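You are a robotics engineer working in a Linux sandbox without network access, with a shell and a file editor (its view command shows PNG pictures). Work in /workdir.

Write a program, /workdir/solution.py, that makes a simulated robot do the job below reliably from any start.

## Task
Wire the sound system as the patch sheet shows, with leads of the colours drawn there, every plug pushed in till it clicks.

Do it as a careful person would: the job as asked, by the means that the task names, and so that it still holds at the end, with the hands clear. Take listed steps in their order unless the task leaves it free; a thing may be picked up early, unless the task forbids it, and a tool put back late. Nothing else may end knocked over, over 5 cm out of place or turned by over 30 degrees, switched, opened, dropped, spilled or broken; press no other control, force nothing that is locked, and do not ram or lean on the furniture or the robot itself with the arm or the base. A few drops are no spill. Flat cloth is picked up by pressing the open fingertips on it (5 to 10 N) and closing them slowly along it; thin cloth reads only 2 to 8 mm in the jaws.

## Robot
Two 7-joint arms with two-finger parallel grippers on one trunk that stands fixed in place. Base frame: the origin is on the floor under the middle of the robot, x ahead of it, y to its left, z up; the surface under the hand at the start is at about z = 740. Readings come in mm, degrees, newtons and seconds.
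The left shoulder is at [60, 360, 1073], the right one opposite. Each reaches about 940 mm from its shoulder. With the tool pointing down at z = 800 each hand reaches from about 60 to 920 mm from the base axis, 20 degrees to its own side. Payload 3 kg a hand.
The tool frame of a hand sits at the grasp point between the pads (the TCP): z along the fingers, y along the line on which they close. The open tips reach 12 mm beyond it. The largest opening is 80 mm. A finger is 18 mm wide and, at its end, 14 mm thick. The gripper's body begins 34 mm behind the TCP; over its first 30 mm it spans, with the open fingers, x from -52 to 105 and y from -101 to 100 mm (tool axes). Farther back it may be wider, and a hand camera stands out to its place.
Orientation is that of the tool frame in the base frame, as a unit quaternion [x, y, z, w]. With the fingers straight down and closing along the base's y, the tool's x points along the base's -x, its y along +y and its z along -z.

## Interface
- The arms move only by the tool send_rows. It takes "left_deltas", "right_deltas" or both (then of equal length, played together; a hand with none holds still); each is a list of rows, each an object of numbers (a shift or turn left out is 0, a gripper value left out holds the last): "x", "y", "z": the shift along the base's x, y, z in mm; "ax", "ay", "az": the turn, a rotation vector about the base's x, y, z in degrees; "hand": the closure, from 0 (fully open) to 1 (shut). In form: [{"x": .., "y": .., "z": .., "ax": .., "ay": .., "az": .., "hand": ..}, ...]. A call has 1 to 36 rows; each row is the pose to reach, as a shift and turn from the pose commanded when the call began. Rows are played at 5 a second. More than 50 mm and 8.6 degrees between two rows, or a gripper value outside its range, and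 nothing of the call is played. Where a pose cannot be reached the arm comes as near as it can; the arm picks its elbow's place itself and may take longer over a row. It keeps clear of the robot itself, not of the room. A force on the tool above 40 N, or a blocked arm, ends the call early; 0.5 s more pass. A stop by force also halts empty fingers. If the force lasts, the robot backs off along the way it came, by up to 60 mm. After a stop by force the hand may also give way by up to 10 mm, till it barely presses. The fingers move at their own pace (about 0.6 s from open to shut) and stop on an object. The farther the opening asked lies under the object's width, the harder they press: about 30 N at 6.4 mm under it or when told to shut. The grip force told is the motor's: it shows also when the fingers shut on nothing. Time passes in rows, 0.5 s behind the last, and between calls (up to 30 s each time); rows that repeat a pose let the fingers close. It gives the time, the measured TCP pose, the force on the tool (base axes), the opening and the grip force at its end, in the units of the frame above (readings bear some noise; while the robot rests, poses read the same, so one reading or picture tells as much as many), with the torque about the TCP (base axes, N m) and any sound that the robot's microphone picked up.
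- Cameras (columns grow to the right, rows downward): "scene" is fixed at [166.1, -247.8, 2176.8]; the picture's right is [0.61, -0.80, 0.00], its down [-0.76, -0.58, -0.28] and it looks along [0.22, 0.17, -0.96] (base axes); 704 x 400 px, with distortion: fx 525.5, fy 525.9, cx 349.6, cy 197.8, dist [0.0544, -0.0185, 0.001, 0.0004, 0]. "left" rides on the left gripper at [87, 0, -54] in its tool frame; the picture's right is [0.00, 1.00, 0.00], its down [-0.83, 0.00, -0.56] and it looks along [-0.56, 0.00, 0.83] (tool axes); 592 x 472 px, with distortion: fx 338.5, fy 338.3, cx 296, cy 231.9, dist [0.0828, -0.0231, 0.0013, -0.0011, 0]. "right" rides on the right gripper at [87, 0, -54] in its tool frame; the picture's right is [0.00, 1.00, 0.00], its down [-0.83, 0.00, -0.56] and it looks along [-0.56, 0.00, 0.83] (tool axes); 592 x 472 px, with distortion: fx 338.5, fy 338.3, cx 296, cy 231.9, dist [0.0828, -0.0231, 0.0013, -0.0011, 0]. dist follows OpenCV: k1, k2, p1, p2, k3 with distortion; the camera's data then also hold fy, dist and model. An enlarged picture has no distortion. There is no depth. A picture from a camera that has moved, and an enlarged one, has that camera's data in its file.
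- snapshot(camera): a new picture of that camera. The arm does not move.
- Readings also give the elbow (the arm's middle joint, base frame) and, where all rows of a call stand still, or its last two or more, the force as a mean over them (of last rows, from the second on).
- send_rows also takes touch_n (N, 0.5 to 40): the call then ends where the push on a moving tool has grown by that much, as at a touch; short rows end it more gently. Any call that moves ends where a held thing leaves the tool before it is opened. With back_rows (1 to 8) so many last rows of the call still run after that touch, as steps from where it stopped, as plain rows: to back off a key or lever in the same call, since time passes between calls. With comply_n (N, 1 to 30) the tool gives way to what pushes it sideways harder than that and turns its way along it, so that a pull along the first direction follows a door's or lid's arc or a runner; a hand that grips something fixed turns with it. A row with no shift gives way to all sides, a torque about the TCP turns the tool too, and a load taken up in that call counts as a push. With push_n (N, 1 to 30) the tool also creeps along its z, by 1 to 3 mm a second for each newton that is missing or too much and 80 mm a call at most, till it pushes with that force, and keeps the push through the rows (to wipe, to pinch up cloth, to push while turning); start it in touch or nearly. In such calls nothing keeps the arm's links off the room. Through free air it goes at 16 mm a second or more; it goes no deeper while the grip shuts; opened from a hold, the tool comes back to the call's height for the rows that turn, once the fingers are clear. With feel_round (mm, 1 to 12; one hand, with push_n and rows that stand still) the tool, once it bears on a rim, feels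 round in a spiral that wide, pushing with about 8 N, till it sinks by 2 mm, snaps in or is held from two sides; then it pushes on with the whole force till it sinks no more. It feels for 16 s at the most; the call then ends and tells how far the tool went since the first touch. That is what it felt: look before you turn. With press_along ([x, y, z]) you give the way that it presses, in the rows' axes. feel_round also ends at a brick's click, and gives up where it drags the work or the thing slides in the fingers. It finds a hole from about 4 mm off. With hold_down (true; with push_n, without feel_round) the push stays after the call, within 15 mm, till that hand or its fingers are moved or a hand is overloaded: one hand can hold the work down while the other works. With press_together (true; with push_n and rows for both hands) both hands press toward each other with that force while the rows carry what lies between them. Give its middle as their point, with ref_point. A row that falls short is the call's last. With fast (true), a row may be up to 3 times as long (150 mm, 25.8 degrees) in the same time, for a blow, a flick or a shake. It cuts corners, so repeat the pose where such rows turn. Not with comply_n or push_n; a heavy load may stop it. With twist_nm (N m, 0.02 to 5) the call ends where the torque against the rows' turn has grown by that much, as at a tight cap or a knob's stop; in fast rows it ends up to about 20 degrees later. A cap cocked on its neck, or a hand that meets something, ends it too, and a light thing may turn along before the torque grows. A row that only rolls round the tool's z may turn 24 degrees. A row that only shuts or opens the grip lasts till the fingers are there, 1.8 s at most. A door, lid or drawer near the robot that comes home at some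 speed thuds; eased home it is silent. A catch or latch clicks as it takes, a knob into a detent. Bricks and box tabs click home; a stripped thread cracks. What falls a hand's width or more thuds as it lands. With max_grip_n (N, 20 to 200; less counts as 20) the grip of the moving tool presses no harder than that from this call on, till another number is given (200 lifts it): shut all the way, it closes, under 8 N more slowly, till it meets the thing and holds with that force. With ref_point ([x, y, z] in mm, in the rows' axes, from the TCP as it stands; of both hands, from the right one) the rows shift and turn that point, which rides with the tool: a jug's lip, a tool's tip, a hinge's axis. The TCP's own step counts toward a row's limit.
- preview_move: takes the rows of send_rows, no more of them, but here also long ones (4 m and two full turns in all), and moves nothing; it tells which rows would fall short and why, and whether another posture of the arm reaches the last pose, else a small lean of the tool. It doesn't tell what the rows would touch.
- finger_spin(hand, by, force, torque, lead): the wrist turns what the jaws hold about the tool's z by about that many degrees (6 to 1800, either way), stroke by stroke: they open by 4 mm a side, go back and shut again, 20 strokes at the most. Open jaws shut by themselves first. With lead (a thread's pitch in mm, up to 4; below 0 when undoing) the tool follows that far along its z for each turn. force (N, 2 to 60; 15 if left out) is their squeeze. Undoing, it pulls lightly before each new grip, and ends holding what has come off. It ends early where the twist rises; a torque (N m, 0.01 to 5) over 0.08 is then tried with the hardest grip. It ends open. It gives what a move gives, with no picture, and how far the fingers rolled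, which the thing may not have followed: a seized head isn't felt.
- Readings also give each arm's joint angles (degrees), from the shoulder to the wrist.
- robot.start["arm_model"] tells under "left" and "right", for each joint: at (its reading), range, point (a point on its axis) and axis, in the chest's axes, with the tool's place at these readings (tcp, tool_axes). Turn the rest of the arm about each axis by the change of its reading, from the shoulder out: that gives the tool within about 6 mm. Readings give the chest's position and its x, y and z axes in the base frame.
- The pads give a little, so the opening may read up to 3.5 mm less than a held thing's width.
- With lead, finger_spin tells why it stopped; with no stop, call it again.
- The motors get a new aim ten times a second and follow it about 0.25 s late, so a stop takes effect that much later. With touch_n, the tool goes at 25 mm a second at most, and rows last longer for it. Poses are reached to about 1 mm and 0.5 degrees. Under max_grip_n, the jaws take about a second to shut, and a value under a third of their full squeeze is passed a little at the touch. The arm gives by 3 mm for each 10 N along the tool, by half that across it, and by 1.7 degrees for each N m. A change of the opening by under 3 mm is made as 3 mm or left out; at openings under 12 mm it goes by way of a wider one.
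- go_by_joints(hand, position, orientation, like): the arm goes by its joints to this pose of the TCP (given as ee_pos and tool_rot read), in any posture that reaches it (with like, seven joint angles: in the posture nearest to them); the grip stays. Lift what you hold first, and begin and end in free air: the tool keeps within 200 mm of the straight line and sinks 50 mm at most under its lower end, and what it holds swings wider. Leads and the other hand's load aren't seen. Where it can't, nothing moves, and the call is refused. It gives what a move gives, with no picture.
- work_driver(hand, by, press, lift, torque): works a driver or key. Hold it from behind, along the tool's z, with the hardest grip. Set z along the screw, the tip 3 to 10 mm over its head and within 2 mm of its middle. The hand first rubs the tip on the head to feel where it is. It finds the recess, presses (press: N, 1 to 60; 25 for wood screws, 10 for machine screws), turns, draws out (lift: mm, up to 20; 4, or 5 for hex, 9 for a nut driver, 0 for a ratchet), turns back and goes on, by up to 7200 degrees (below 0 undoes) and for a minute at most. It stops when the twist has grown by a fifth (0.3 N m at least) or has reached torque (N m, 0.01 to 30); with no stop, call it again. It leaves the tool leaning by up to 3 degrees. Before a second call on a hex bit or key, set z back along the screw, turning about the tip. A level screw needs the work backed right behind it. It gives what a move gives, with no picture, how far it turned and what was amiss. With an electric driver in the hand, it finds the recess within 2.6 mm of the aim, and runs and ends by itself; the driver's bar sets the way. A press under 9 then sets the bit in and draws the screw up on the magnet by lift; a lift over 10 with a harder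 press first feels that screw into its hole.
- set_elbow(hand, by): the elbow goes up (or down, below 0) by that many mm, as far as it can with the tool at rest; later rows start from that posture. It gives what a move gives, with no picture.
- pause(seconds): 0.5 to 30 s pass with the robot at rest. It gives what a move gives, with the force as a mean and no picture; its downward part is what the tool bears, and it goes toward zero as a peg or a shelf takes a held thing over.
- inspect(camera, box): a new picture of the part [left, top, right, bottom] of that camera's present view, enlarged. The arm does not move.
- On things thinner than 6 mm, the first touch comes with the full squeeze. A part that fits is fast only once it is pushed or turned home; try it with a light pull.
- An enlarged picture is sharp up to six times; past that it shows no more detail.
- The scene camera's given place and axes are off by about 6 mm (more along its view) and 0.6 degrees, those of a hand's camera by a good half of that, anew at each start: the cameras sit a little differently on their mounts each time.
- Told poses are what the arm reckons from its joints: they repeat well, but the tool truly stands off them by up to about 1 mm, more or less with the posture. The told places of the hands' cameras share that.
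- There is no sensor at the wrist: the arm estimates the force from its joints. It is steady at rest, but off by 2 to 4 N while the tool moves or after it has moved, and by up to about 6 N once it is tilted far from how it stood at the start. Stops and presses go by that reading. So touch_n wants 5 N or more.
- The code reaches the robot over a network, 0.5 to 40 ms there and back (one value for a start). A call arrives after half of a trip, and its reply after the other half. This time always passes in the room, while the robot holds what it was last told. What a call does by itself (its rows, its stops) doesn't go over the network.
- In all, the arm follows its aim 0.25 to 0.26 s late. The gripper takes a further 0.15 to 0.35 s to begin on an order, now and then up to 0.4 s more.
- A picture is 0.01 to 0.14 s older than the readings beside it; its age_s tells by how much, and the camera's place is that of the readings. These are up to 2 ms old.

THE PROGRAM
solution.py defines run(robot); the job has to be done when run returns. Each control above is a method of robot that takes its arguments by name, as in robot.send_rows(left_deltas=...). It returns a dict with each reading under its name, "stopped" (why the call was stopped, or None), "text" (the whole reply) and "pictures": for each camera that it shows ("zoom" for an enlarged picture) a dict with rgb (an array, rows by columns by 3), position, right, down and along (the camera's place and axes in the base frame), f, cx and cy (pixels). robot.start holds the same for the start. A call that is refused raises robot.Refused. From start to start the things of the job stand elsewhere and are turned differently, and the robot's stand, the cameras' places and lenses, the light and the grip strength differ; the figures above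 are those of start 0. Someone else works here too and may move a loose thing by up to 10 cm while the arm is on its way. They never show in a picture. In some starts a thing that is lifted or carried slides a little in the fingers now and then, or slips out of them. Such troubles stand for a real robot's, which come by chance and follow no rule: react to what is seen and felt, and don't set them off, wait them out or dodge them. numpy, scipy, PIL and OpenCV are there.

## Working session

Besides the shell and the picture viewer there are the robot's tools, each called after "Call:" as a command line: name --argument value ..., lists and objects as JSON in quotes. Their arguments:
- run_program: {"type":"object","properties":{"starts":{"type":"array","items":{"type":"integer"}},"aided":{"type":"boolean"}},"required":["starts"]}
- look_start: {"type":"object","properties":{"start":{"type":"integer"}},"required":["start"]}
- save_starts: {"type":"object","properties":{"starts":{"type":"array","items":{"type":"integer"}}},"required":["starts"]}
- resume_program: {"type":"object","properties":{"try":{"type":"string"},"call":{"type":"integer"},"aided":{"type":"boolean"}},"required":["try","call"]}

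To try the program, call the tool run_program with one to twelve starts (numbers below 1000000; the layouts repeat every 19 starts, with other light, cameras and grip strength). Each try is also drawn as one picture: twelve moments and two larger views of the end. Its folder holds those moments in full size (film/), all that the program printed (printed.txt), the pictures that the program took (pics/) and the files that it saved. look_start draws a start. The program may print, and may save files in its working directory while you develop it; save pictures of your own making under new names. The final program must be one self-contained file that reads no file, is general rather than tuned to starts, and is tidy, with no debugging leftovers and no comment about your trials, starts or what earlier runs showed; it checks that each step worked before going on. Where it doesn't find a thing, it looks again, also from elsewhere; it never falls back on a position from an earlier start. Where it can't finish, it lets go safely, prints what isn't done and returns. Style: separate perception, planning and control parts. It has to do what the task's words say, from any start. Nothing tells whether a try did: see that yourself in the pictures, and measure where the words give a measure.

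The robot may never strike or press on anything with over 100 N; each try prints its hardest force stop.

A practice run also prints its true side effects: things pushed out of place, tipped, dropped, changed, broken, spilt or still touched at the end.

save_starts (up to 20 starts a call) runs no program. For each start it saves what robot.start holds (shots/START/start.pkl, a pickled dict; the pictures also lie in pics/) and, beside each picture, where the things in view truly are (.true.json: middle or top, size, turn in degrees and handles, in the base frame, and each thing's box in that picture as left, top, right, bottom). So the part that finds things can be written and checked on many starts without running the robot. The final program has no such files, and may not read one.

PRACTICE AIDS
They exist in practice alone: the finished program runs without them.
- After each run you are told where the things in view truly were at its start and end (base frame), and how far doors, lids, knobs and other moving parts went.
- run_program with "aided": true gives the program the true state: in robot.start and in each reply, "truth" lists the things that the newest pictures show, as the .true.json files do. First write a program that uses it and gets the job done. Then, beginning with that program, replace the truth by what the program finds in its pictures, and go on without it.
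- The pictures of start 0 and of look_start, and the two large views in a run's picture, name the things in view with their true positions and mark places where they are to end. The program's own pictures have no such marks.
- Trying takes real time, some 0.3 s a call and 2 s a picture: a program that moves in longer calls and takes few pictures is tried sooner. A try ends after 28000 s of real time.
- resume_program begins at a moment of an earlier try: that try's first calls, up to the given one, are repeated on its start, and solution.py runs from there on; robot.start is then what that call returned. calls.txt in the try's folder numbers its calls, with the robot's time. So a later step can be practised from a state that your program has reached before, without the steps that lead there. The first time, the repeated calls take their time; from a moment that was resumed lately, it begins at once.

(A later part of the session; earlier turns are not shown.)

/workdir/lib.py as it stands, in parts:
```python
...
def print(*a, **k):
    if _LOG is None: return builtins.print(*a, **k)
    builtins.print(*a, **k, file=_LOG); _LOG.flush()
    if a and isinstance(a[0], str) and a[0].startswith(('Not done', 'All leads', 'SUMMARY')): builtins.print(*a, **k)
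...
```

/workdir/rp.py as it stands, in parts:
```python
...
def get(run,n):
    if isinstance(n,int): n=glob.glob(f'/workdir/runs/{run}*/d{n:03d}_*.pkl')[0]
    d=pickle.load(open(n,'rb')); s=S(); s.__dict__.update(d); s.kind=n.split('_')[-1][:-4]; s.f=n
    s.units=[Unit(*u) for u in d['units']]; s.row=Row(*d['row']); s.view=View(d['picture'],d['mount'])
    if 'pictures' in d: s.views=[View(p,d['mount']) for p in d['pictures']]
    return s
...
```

```bash
cd /workdir && python3 rp.py 010_start1 36 37 38 43 010_start14 33 34 35 39 44; sed -n '/HELD 38/,/SCAN 43/p' runs/010_start1/log.txt | cut -c1-250 | head -42
```

```text
HELD 38 [-1.1 -0.3  0.7] {'size': [16.0, 16.0, 74.0], 'yaw': -90.0, 'tilt': 93, 'foot_top_z': [775.0, 796.0]}
   t530.3 l n4 [533.1  57.3 791.8] e[ 8.8 -1.8  0.5] r[0.4 0.5 0.4] F[-7.3, 1.8, 2.8] w14.7 j[13, 32, 16, 124, -45, 21, 69] {'push_n': 25.0, 'feel_round': 4.0} ['the left tool went since the first touch: [0.5, -1.3, 0.7]']
   t531.3 l n2 [533.2  48.5 793. ] e[ 2.6 -0.1  0.6] r[-0.1 -0.  -0.3] F[0.8, 0.1, 2.0] w14.7 j[14, 31, 16, 125, -46, 19, 70]  
   t539.8 l n4 [533.2  48.5 793. ] e[18.2  0.  -4. ] r[-0.2  2.6 -0.3] F[0.4, 0.0, 0.2] w14.8 j[11, 34, 19, 122, -41, 22, 64] {'push_n': 25.0, 'feel_round': 9.0} ['the left tool went since the first touch: [9.5, 1.0, -4.4]', 'stopped in row 4 (left h
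   t542.9 l n13 [551.4  48.5 789. ] e[ 0.6  0.  -0.5] r[0.3 0.3 0. ] F[-25.5, 4.5, 8.5] w14.8 j[11, 34, 19, 122, -41, 23, 63] {'push_n': 24.0} 
   t546.1 l n13 [552.   48.5 788.5] e[ 0.3  0.  -0.3] r[-0.1  0.1  0.1] F[-22.4, 4.8, 7.8] w14.8 j[11, 34, 19, 122, -40, 23, 63] {'push_n': 24.0} 
   t549.2 l n13 [552.3  48.5 788.2] e[ 0.5 -0.1 -0.3] r[ 0.   0.2 -0.1] F[-21.8, 3.7, 5.4] w14.8 j[11, 34, 19, 121, -40, 23, 63] {'push_n': 24.0} 
PUSH (1, 4) True False [-15.4  -0.   -5.1] [-0.    0.22  0.46]
   t550.7 l n1 [552.8  48.4 787.9] e[-0.1  0.   0.2] r[0.  0.3 0. ] F[0.0, 0.0, 1.3] w24.8 j[11, 34, 19, 121, -40, 23, 62]  
   t551.5 l n1 [549.8  48.4 812.9] e[ 8.4 -0.   0.3] r[-0.  -0.8  0. ] F[0.7, -1.1, 1.2] w24.8 j[10, 31, 21, 122, -38, 24, 61]  
   t552.4 l n2 [558.2  48.4 872. ] e[ 0.2  1.1 -0.4] r[0. 0. 0.] F[0.9, 0.4, 1.4] w24.8 j[6, 24, 26, 124, -31, 30, 55]  
   t554.2 l n6 [566.3  48.2 986.9] e[0.5 0.4 0.3] r[-0.1  0.1  0.1] F[-0.7, 0.1, 3.0] w80.0 j[-3, 30, 38, 94, -5, 82, 35]  
   seat 4 [22. -3.] 1.64
SEATS {(1, 4): 22.25}
   t556.1 l n6 [542.9  48.5 872. ] e[0.1 0.1 0.7] r[-0.3  0.1  0. ] F[-1.1, 0.8, 2.0] w24.8 j[7, 21, 25, 128, -34, 26, 60]  
   t556.8 l n1 [542.9  48.5 843. ] e[ 0.2 -0.6  0.4] r[-0.3  0.1  0. ] F[-0.3, -0.1, 1.7] w24.8 j[10, 25, 22, 127, -38, 24, 63]  
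   t559.9 l n13 [542.9  48.5 793. ] e[0.2 0.1 0.7] r[-0.2  0.1  0. ] F[0.6, -0.5, 2.3] w24.8 j[14, 32, 16, 124, -45, 19, 69] {'touch_n': 9.0} 
   t561.0 l n1 [542.9  48.5 793. ] e[0.1 0.  0.9] r[-0.2  0.1  0. ] F[0.4, -1.1, 2.4] w14.4 j[14, 32, 16, 124, -45, 19, 69]  
   t562.4 l n4 [542.9  48.5 793. ] e[ 1.  -0.3 -0.9] r[-0.   0.9  0.2] F[-22.9, 2.4, 7.3] w14.5 j[14, 32, 17, 124, -44, 20, 67] {'push_n': 24.0} 
   t565.5 l n13 [543.9  48.2 792.1] e[ 1.2  0.2 -0.5] r[ 0.   0.4 -0.2] F[-25.5, 2.3, 5.9] w14.5 j[13, 32, 17, 124, -43, 20, 67] {'push_n': 24.0} 
   t568.6 l n13 [545.1  48.4 791.6] e[ 0.8 -0.1 -0.1] r[ 0.1 -0.   0.1] F[-22.4, 2.8, 4.7] w14.5 j[14, 33, 17, 123, -43, 20, 67] {'push_n': 24.0} 
   t571.8 l n13 [545.9  48.3 791.5] e[1.1 0.1 0. ] r[ 0.  -0.1 -0.1] F[-24.0, 3.9, 5.2] w14.5 j[14, 33, 16, 123, -43, 20, 66] {'push_n': 24.0} 
RESEAT (1, 4) 22.25 False [ 4.1 -0.1 -1.5]
   t573.3 l n1 [547.   48.4 791.5] e[-0.1  0.1  0.1] r[-0.1  0.2 -0. ] F[-0.8, 1.0, 2.6] w24.4 j[13, 33, 17, 123, -42, 21, 66]  
   t574.0 l n1 [544.   48.4 816.5] e[ 9.  -0.   1.4] r[-0.5 -0.9  0.1] F[0.1, -1.2, 1.0] w24.4 j[12, 29, 18, 124, -40, 22, 64]  
   t574.9 l n2 [553.   48.4 872. ] e[-0.1 -0.2  0.1] r[-0.   0.   0.1] F[0.8, -0.5, 0.8] w24.4 j[8, 22, 23, 126, -33, 26, 58]  
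   t576.7 l n6 [566.3  48.2 986.9] e[-0.1  0.4  1. ] r[-0.  -0.2 -0. ] F[0.5, -1.3, 1.4] w79.6 j[0, 29, 34, 94, -3, 82, 34]  
   seat 4 [23.  0.] 1.64
SEATS {(1, 4): 23.0}
   t578.5 l n6 [542.2  48.5 872. ] e[ 0.  -0.2  0.5] r[ 0.1 -0.3  0.1] F[0.0, -0.4, 2.5] w25.2 j[8, 21, 24, 128, -34, 26, 60]  
   t579.2 l n1 [542.2  48.5 843. ] e[ 0.4 -0.5  1.3] r[ 0.1 -0.3  0.1] F[-1.7, -0.3, 1.5] w25.2 j[11, 25, 20, 127, -39, 24, 64]  
   t582.3 l n13 [542.2  48.5 793. ] e[0.1 0.3 0.5] r[ 0.2 -0.3  0.1] F[-0.3, 0.4, 3.2] w25.2 j[15, 32, 15, 125, -45, 19, 69] {'touch_n': 9.0} 
   t583.4 l n1 [542.2  48.5 793. ] e[0.1 0.4 0.5] r[ 0.2 -0.3  0.1] F[-0.2, 1.0, 3.2] w14.4 j[15, 32, 15, 125, -45, 19, 69]  
   t584.8 l n4 [542.2  48.5 793. ] e[ 0.9 -0.2 -0.9] r[0.3 0.5 0.1] F[-21.7, 3.6, 6.4] w14.5 j[15, 32, 15, 124, -44, 20, 68] {'push_n': 24.0} 
   t587.9 l n13 [543.1  48.3 792.1] e[ 0.8  0.2 -0.8] r[0.1 0.2 0.1] F[-24.7, 5.1, 5.1] w14.5 j[15, 32, 16, 124, -43, 20, 68] {'push_n': 24.0} 
   t591.0 l n13 [543.9  48.5 791.3] e[ 0.8 -0.2  0.1] r[ 0.   0.  -0.1] F[-23.0, 4.2, 4.7] w14.5 j[15, 32, 16, 124, -43, 20, 67] {'push_n': 24.0} 
   t594.1 l n13 [544.7  48.3 791.4] e[ 1.1  0.  -0.1] r[ 0.  -0.1 -0. ] F[-23.7, 4.0, 3.5] w14.5 j[15, 32, 15, 123, -43, 20, 67] {'push_n': 24.0} 
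RESEAT (1, 4) 23.0 False [ 3.6 -0.2 -1.7]
   t595.5 l n1 [545.8  48.3 791.3] e[-0.1 -0.2 -0.9] r[0.  0.2 0. ] F[-0.3, -0.1, 1.6] w24.4 j[15, 32, 15, 123, -43, 20, 67]  
   t596.2 l n1 [542.8  48.3 816.3] e[9.6 0.2 1.8] r[-0.6 -0.6  0.1] F[-0.6, -0.2, 1.1] w24.4 j[13, 29, 18, 124, -40, 22, 64]  
   t597.1 l n2 [552.4  48.5 872. ] e[-0.4  0.9  0.4] r[0. 0. 0.] F[1.3, 1.5, 1.4] w24.4 j[9, 22, 23, 126, -33, 26, 58]  
   t598.9 l n6 [566.3  48.2 986.9] e[-0.3  0.3  0.4] r[ 0.  -0.3 -0.3] F[1.0, 1.1, 2.1] w79.6 j[0, 29, 34, 94, -3, 82, 34]  
```

View /workdir/v/m.png

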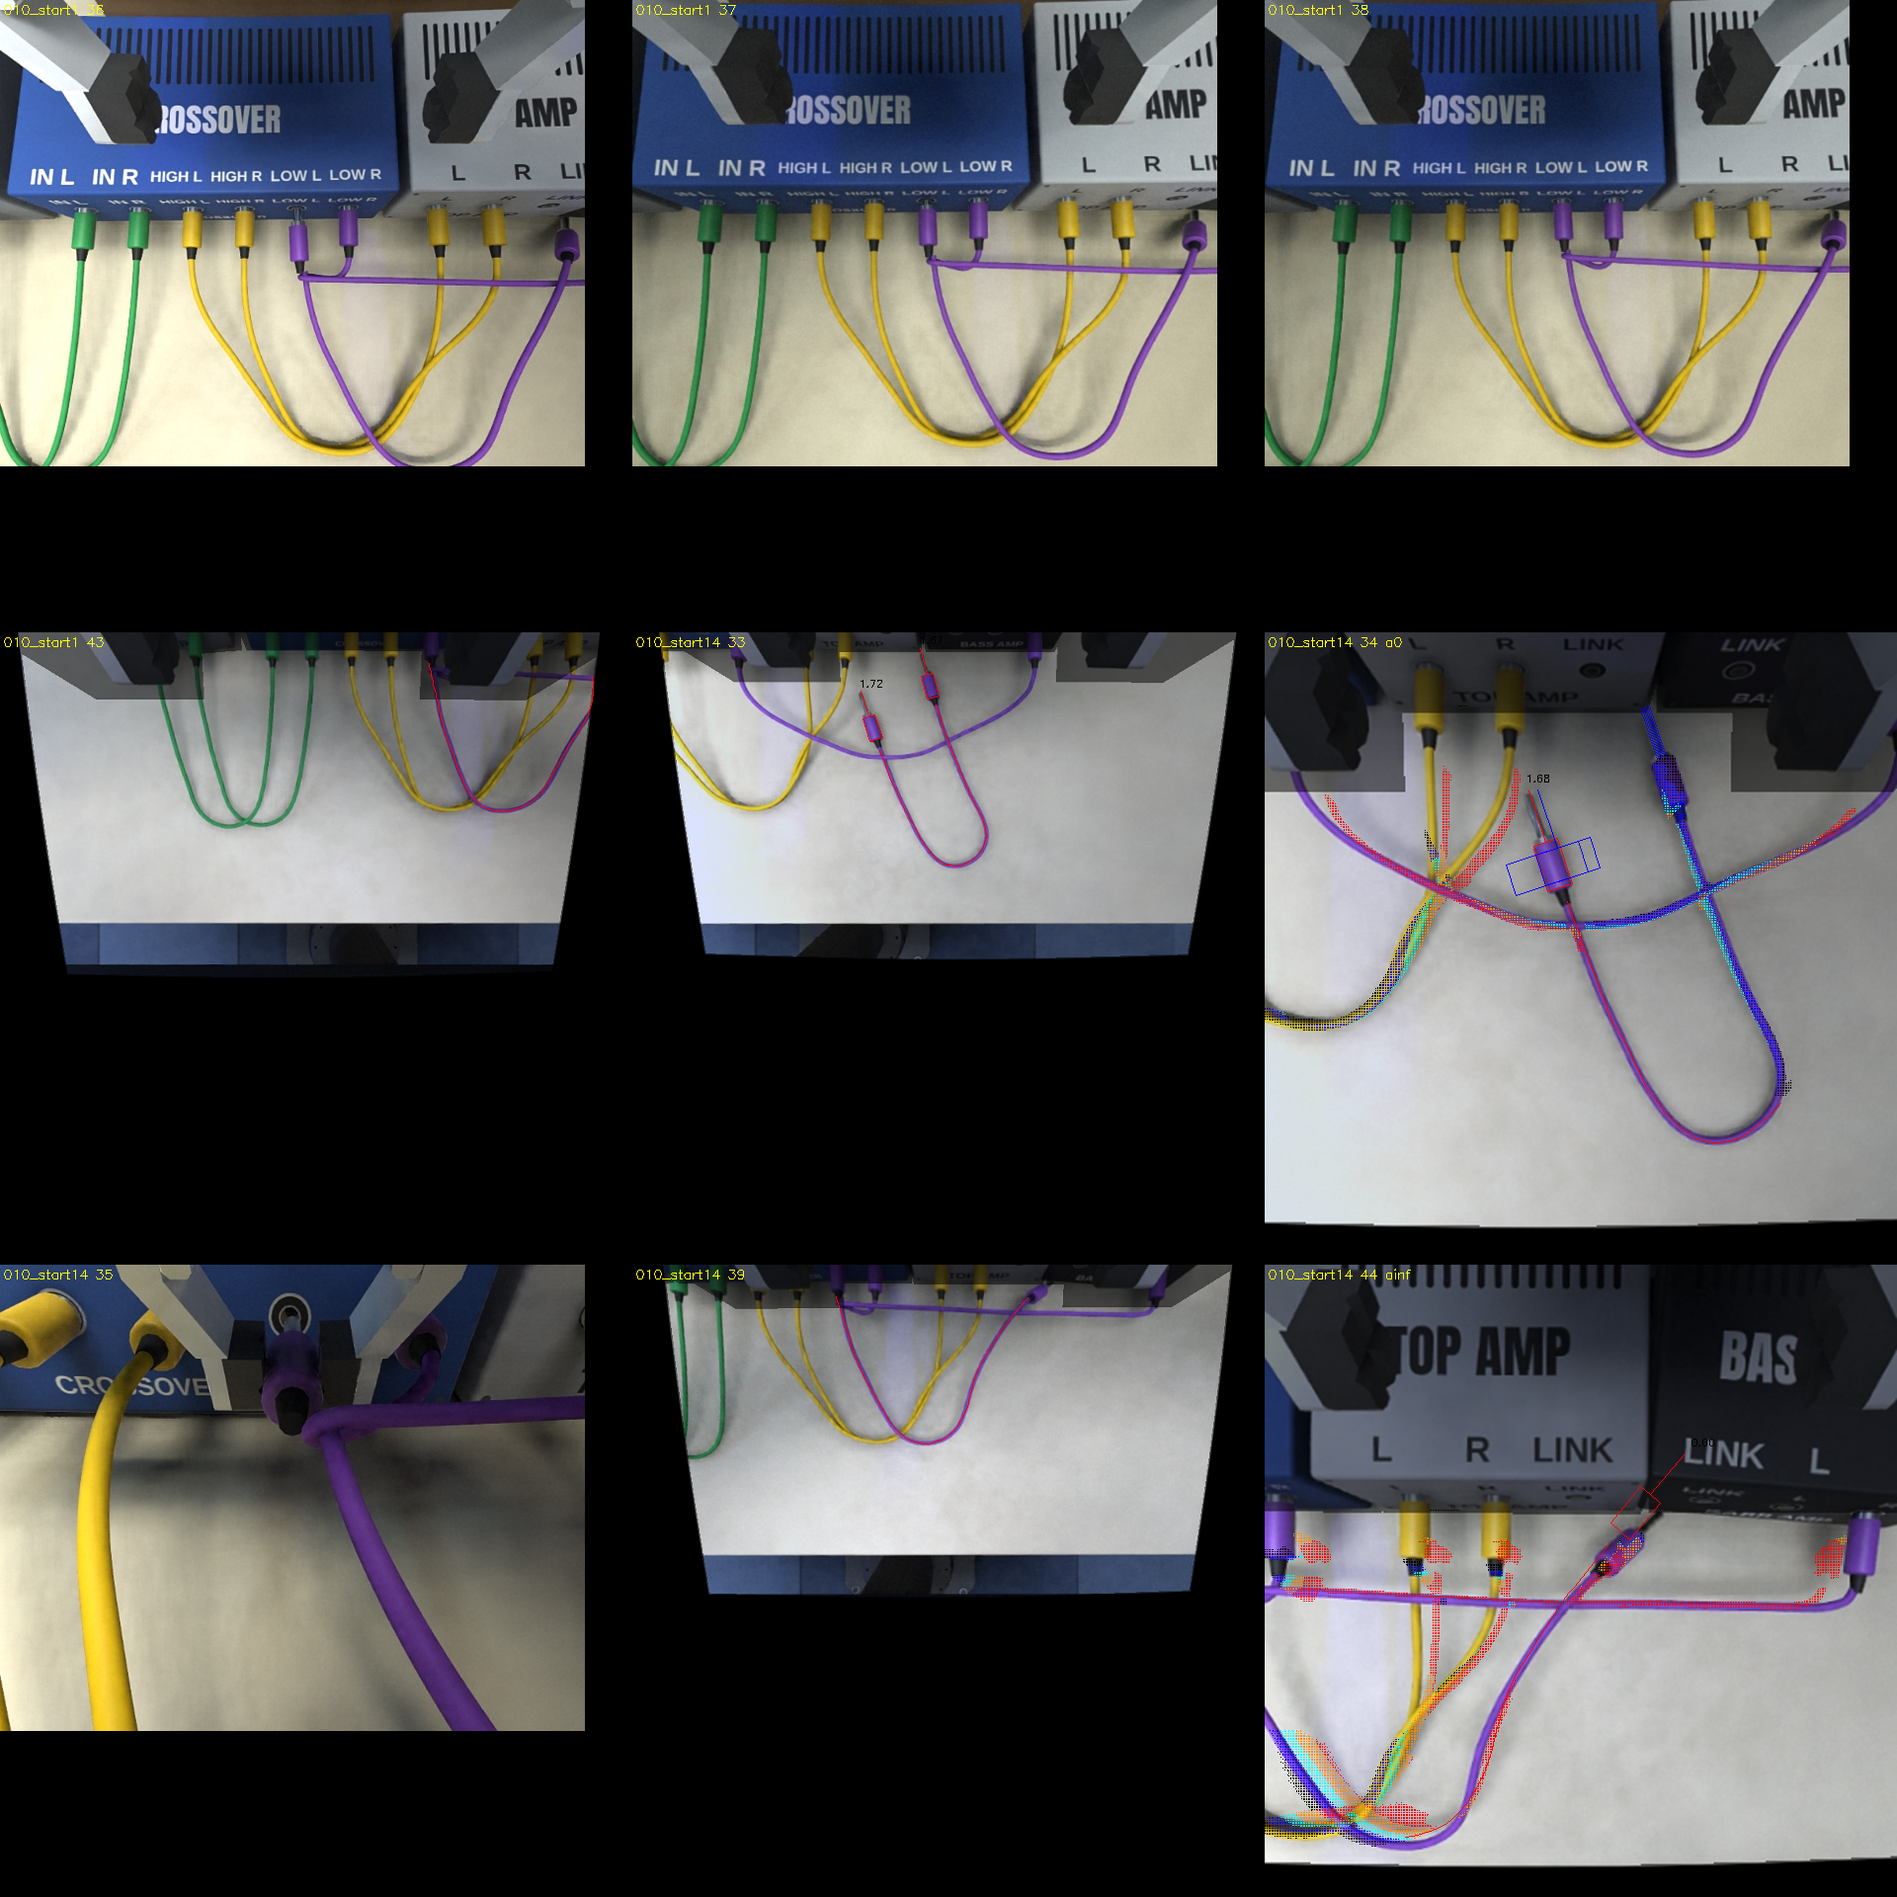

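```bash
cd /workdir && sed -i "s#runs/{run}\*/d#runs/{run}/d#" rp.py && python3 rp.py 010_start1 36 37 38 43 26 28; sed -n '/CLOSE 37/,/HELD 38/p' runs/010_start1/log.txt | cut -c1-250 | tail -14; grep -h -B8 -A2 MISSED runs/010_start1/log.txt | cut -c1-300; echo; python3 - <<'E'
import re,glob
for f in sorted(glob.glob('/workdir/runs/010_*/log.txt')):
    for l in open(f):
        m=re.match(r'   t(\S+) (\w) n(\d+) (\[.*?\]) e\[(.*?)\] r\[(.*?)\]',l)
        if m and 'push_n' not in l:
            e=[float(x) for x in m[5].split()]
            if max(map(abs,e))>3: print(f[14:26],l[:230].rstrip())
E
```

```text
CLOSE 37 [([509.0, -138.0, 748.0], -88.0, 90)]
GRASP 0.0 True [ 1.  -1.2  0. ] 0 1.73 Grasp(position=array([ 494.82, -137.25,  754.5 ]), yaw=2.0, tilt=12, opening=28, along=-2, hover=18.0, gate=array([0., 0., 0.]))
   t497.5 l n6 [538.8  49.2 904.4] e[ 1.  -0.  -0.3] r[-0.2 -0.  -0.2] F[-0.2, 0.3, 2.5] w80.0 j[3, 18, 30, 127, -24, 33, 51]  
locate (1, 4) [4] [ 0.2 -1.   0. ] -0.1
   t499.6 l n6 [ 494.8 -137.2  872. ] e[ 0.6 -0.9 -0.4] r[-0.3 -0.1 -0.2] F[-0.5, 1.6, 2.5] w0.0 j[26, 34, 26, 106, -38, 40, 78]  
   t500.7 l n2 [ 494.8 -137.2  821. ] e[ 1.  -0.7 -0.9] r[-0.3 -0.1 -0.2] F[-0.1, -0.4, 1.3] w0.0 j[29, 40, 22, 105, -41, 36, 81]  
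   t503.9 l n13 [ 494.8 -137.2  771. ] e[ 1.  -0.8  0.1] r[-0.3 -0.1 -0.2] F[-0.1, -0.8, 3.1] w0.0 j[31, 46, 19, 103, -44, 32, 83] {'touch_n': 9.0} 
   t504.6 l n1 [ 494.8 -137.2  771. ] e[ 1.  -0.8  0.2] r[-0.3 -0.1 -0.2] F[-0.1, -0.9, 2.7] w0.0 j[31, 46, 19, 103, -44, 32, 83] {'touch_n': 12.0} 
   t505.7 l n1 [ 494.8 -137.2  771. ] e[ 1.  -0.8  0.2] r[-0.3 -0.1 -0.2] F[-0.2, -0.9, 3.0] w28.1 j[31, 46, 19, 103, -44, 32, 83]  
   t507.4 l n6 [ 494.8 -137.2  754.5] e[ 1.  -0.8  0. ] r[-0.3 -0.1 -0.2] F[0.2, -0.3, 1.8] w28.1 j[32, 48, 18, 102, -45, 31, 84] {'touch_n': 9.0} 
   t508.5 l n1 [ 494.8 -137.2  754.5] e[ 1.  -0.9  0. ] r[-0.3 -0.1 -0.2] F[0.5, -0.4, 1.7] w14.5 j[32, 48, 18, 102, -45, 31, 84]  
   t511.3 l n11 [516.2  48.5 822. ] e[ 0.9 -8.8  0.9] r[-0.9 -0.4 -0.3] F[4.0, -19.5, -2.4] w14.5 j[13, 26, 19, 129, -44, 20, 70]  
   t512.6 l n4 [533.2  48.5 793. ] e[-0.1  8.8 -1.2] r[0.8 0.2 0.2] F[-1.5, -1.0, 2.1] w14.5 j[13, 31, 17, 126, -48, 20, 71]  
HELD 38 [-1.1 -0.3  0.7] {'size': [16.0, 16.0, 74.0], 'yaw': -90.0, 'tilt': 93, 'foot_top_z': [775.0, 796.0]}
   t274.8 l n6 [538.6 -73.6 904.4] e[ 1.  -0.2  0.1] r[-0.3  0.3  0.1] F[-0.2, -0.4, 0.6] w79.6 j[10, 32, 36, 108, -34, 44, 65]  
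locate (2, 0) [0, 2] [ 0.5 -0.7  0. ] -1.3
   t276.8 l n3 [456.  -70.1 872. ] e[ 0.7 -0.2 -0.3] r[-0.3  0.2 -0. ] F[0.5, 1.1, 1.6] w0.0 j[12, 26, 36, 124, -44, 32, 74]  
   t277.7 l n2 [456.  -70.1 821. ] e[ 0.7 -0.  -0.7] r[-0.3  0.2 -0. ] F[0.8, 0.3, 2.8] w0.0 j[16, 32, 30, 122, -51, 29, 80]  
   t280.8 l n13 [456.  -70.1 771. ] e[ 1.1 -0.1  1.2] r[-0.4  0.3 -0. ] F[0.7, 1.7, 5.2] w0.0 j[21, 38, 24, 119, -56, 25, 85] {'touch_n': 9.0} 
   t282.1 l n4 [454.1 -88.  771. ] e[-0.3 -0.   0.7] r[-0.4  0.3 -0.2] F[0.6, -1.2, 5.2] w0.0 j[22, 40, 25, 117, -56, 27, 85] {'touch_n': 12.0} 
   t283.2 l n1 [454.1 -88.  771. ] e[ 0.9  0.5 -0.4] r[-0.4  0.3 -0.2] F[0.6, -0.7, 2.6] w28.1 j[22, 40, 24, 117, -56, 26, 85]  
   t284.4 l n6 [454.1 -88.  754.5] e[ 1.  -0.6 13.8] r[-0.5  0.3 -0.2] F[0.5, -1.5, 4.6] w28.1 j[23, 40, 24, 116, -56, 26, 85] {'touch_n': 9.0} ['stopped in row 3 (left hand): the force on the tool changed by as much as was asked; the commanded p']
MISSED 28.1 [ 1.  -0.6 13.8]
   t285.2 l n1 [455.1 -88.6 768.3] e[-0.7  0.6  0.3] r[ 0.1 -0.   0.1] F[0.6, -1.2, 3.8] w28.1 j[23, 40, 24, 116, -56, 26, 85]  
   t286.3 l n3 [455.1 -88.6 872. ] e[-0.4  1.3 -0.8] r[ 0.1 -0.   0. ] F[-0.4, 0.2, 0.0] w28.1 j[16, 27, 34, 121, -42, 33, 74]  
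--
   t754.9 l n8 [ 459.8  -84.4 1028.2] e[-0.2 -0.5 -0.1] r[ 0.2 -0.2 -0.3] F[-1.1, -0.5, 0.8] w80.0 j[8, 25, 42, 98, -2, 77, 50]  
   t755.6 l n1 [ 459.8  -84.4 1028.2] e[-0.2 -0.3 -0.1] r[ 0.2 -0.2 -0.3] F[-0.9, -0.5, 1.1] w80.0 j[8, 25, 42, 98, -2, 77, 50]  
   t756.3 l n1 [ 459.8  -84.4 1028.2] e[-0.2 -0.3 -0.1] r[ 0.2 -0.2 -0.3] F[-1.3, -0.5, 0.8] w80.0 j[8, 25, 42, 98, -2, 77, 50]  
   t757.0 r n1 [ 460.2 -510.  1073.2] e[ 0.4 -0.4 -0.3] r[-0.   0.   0.1] F[-0.6, 1.4, -1.0] w79.6 j[-55, -25, 32, 140, 15, 62, -32]  
   t757.8 r n1 [ 460.2 -510.  1073.2] e[ 0.4 -0.4 -0.3] r[-0.   0.   0.1] F[-0.6, 1.4, -0.9] w79.6 j[-55, -25, 32, 140, 15, 62, -32]  
   t761.7 l n13 [ 460.   510.  1073.2] e[ 0.7 -0.9 -0.3] r[ 0.1 -0.2 -0.2] F[-0.3, -0.1, 0.8] w80.0 j[-26, -21, 5, 141, 2, 60, -22]  
   t761.7 r n13 [ 460.2 -510.  1073.2] e[ 0.2 -0.3 -0.3] r[-0.   0.   0.1] F[-0.5, 1.1, -1.4] w79.6 j[-55, -25, 32, 140, 15, 62, -32]  
Not done: socket 5 of unit 2 may not have its plug home
SUMMARY {'STEP': 15, 'SCAN': 14, 'FETCH': 1, 'MISSED': 1, 'PUSH': 12, 'snap': 11, 'RESEAT': 6} real 1211

010_start1/l    t112.9 r n8 [375.  341.8 975.9] e[-69.   50.5 -14.1] r[ -8.7 -21.7 -34.2] F[-0.3, 2.5, 0.0] w80.0 j[66, 58, 9, 45, -1, 77, 106]
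010_start1/l    t115.0 r n8 [537.5 228.3 904.4] e[-229.8  163.2   57.4] r[  2.6  14.2 -35.2] F[-0.9, 2.8, 0.4] w80.0 j[66, 58, 9, 45, -1, 77, 106]
010_start1/l    t284.4 l n6 [454.1 -88.  754.5] e[ 1.  -0.6 13.8] r[-0.5  0.3 -0.2] F[0.5, -1.5, 4.6] w28.1 j[23, 40, 24, 116, -56, 26, 85] {'touch_n': 9.0} ['stopped in row 3 (left hand): the force on the tool changed by as much as was asked;
010_start1/l    t511.3 l n11 [516.2  48.5 822. ] e[ 0.9 -8.8  0.9] r[-0.9 -0.4 -0.3] F[4.0, -19.5, -2.4] w14.5 j[13, 26, 19, 129, -44, 20, 70]
010_start1/l    t512.6 l n4 [533.2  48.5 793. ] e[-0.1  8.8 -1.2] r[0.8 0.2 0.2] F[-1.5, -1.0, 2.1] w14.5 j[13, 31, 17, 126, -48, 20, 71]
010_start1/l    t551.5 l n1 [549.8  48.4 812.9] e[ 8.4 -0.   0.3] r[-0.  -0.8  0. ] F[0.7, -1.1, 1.2] w24.8 j[10, 31, 21, 122, -38, 24, 61]
010_start1/l    t574.0 l n1 [544.   48.4 816.5] e[ 9.  -0.   1.4] r[-0.5 -0.9  0.1] F[0.1, -1.2, 1.0] w24.4 j[12, 29, 18, 124, -40, 22, 64]
010_start1/l    t596.2 l n1 [542.8  48.3 816.3] e[9.6 0.2 1.8] r[-0.6 -0.6  0.1] F[-0.6, -0.2, 1.1] w24.4 j[13, 29, 18, 124, -40, 22, 64]
010_start1/l    t618.6 l n1 [545.4  48.6 816.5] e[9.  0.4 1.3] r[-0.4 -0.8  0.1] F[0.6, -0.6, 2.2] w24.4 j[13, 29, 17, 124, -40, 22, 64]
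010_start1/l    t703.1 l n1 [545.9  48.4 816.6] e[10.   0.6  2.1] r[-0.2 -1.  -0. ] F[-1.2, -0.2, 0.2] w24.4 j[12, 29, 18, 124, -42, 22, 65]
010_start1/l    t725.5 l n1 [542.2  47.9 816.8] e[9.1 0.2 1.4] r[-0.4 -1.   0.1] F[-0.1, 0.5, -0.2] w24.4 j[13, 29, 17, 124, -40, 22, 65]
010_start1/l    t748.1 l n1 [550.7  47.9 818.3] e[ 8.5  0.7 -0.6] r[-0.5 -0.6  0.1] F[0.7, 1.3, 0.1] w24.4 j[13, 30, 17, 123, -39, 22, 62]
010_start14/    t454.3 r n11 [516.7  -2.7 822. ] e[ 4.3 -9.  -3.1] r[-0.7 -0.1 -0.2] F[1.9, -23.1, -2.8] w14.9 j[7, 31, 29, 123, -51, 28, 77]
010_start14/    t485.9 r n1 [555.2  -6.7 817.3] e[10.1 -1.5 -0.4] r[ 0.3 -0.4 -0.3] F[0.9, -2.0, -0.9] w24.8 j[3, 36, 30, 117, -44, 25, 64]
010_start14/    t513.9 l n1 [558.2  -5.2 816.8] e[9.8 2.6 0.1] r[ 0.1 -0.6 -0.3] F[1.5, 1.0, 1.2] w24.8 j[18, 34, 17, 115, -38, 27, 65]
010_start14/    t529.8 l n1 [561.5  -5.4 817.8] e[8.6 1.8 0.5] r[-0.2 -0.7 -0.6] F[1.0, 1.9, -0.3] w25.1 j[19, 34, 16, 115, -36, 26, 63]
010_start5/l    t504.7 r n1 [ 499.7 -143.5  771. ] e[ 4.6 -2.   1.5] r[ 0.2  0.1 -0.1] F[8.5, 0.2, -1.2] w26.6 j[50, 28, -21, 136, -7, 19, 103]
010_start5/l    t506.4 r n6 [ 499.7 -143.5  754.5] e[ 5.  -0.5  2.1] r[0.2 0.2 0.1] F[12.4, -3.5, 3.9] w26.3 j[51, 31, -21, 135, -4, 17, 102] {'touch_n': 9.0}
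010_start5/l    t507.4 r n1 [ 499.7 -143.5  754.5] e[ 3.1 -1.8  2. ] r[ 0.2 -0.  -0.3] F[9.1, -4.4, 2.9] w14.8 j[51, 31, -21, 136, -4, 17, 102]
```

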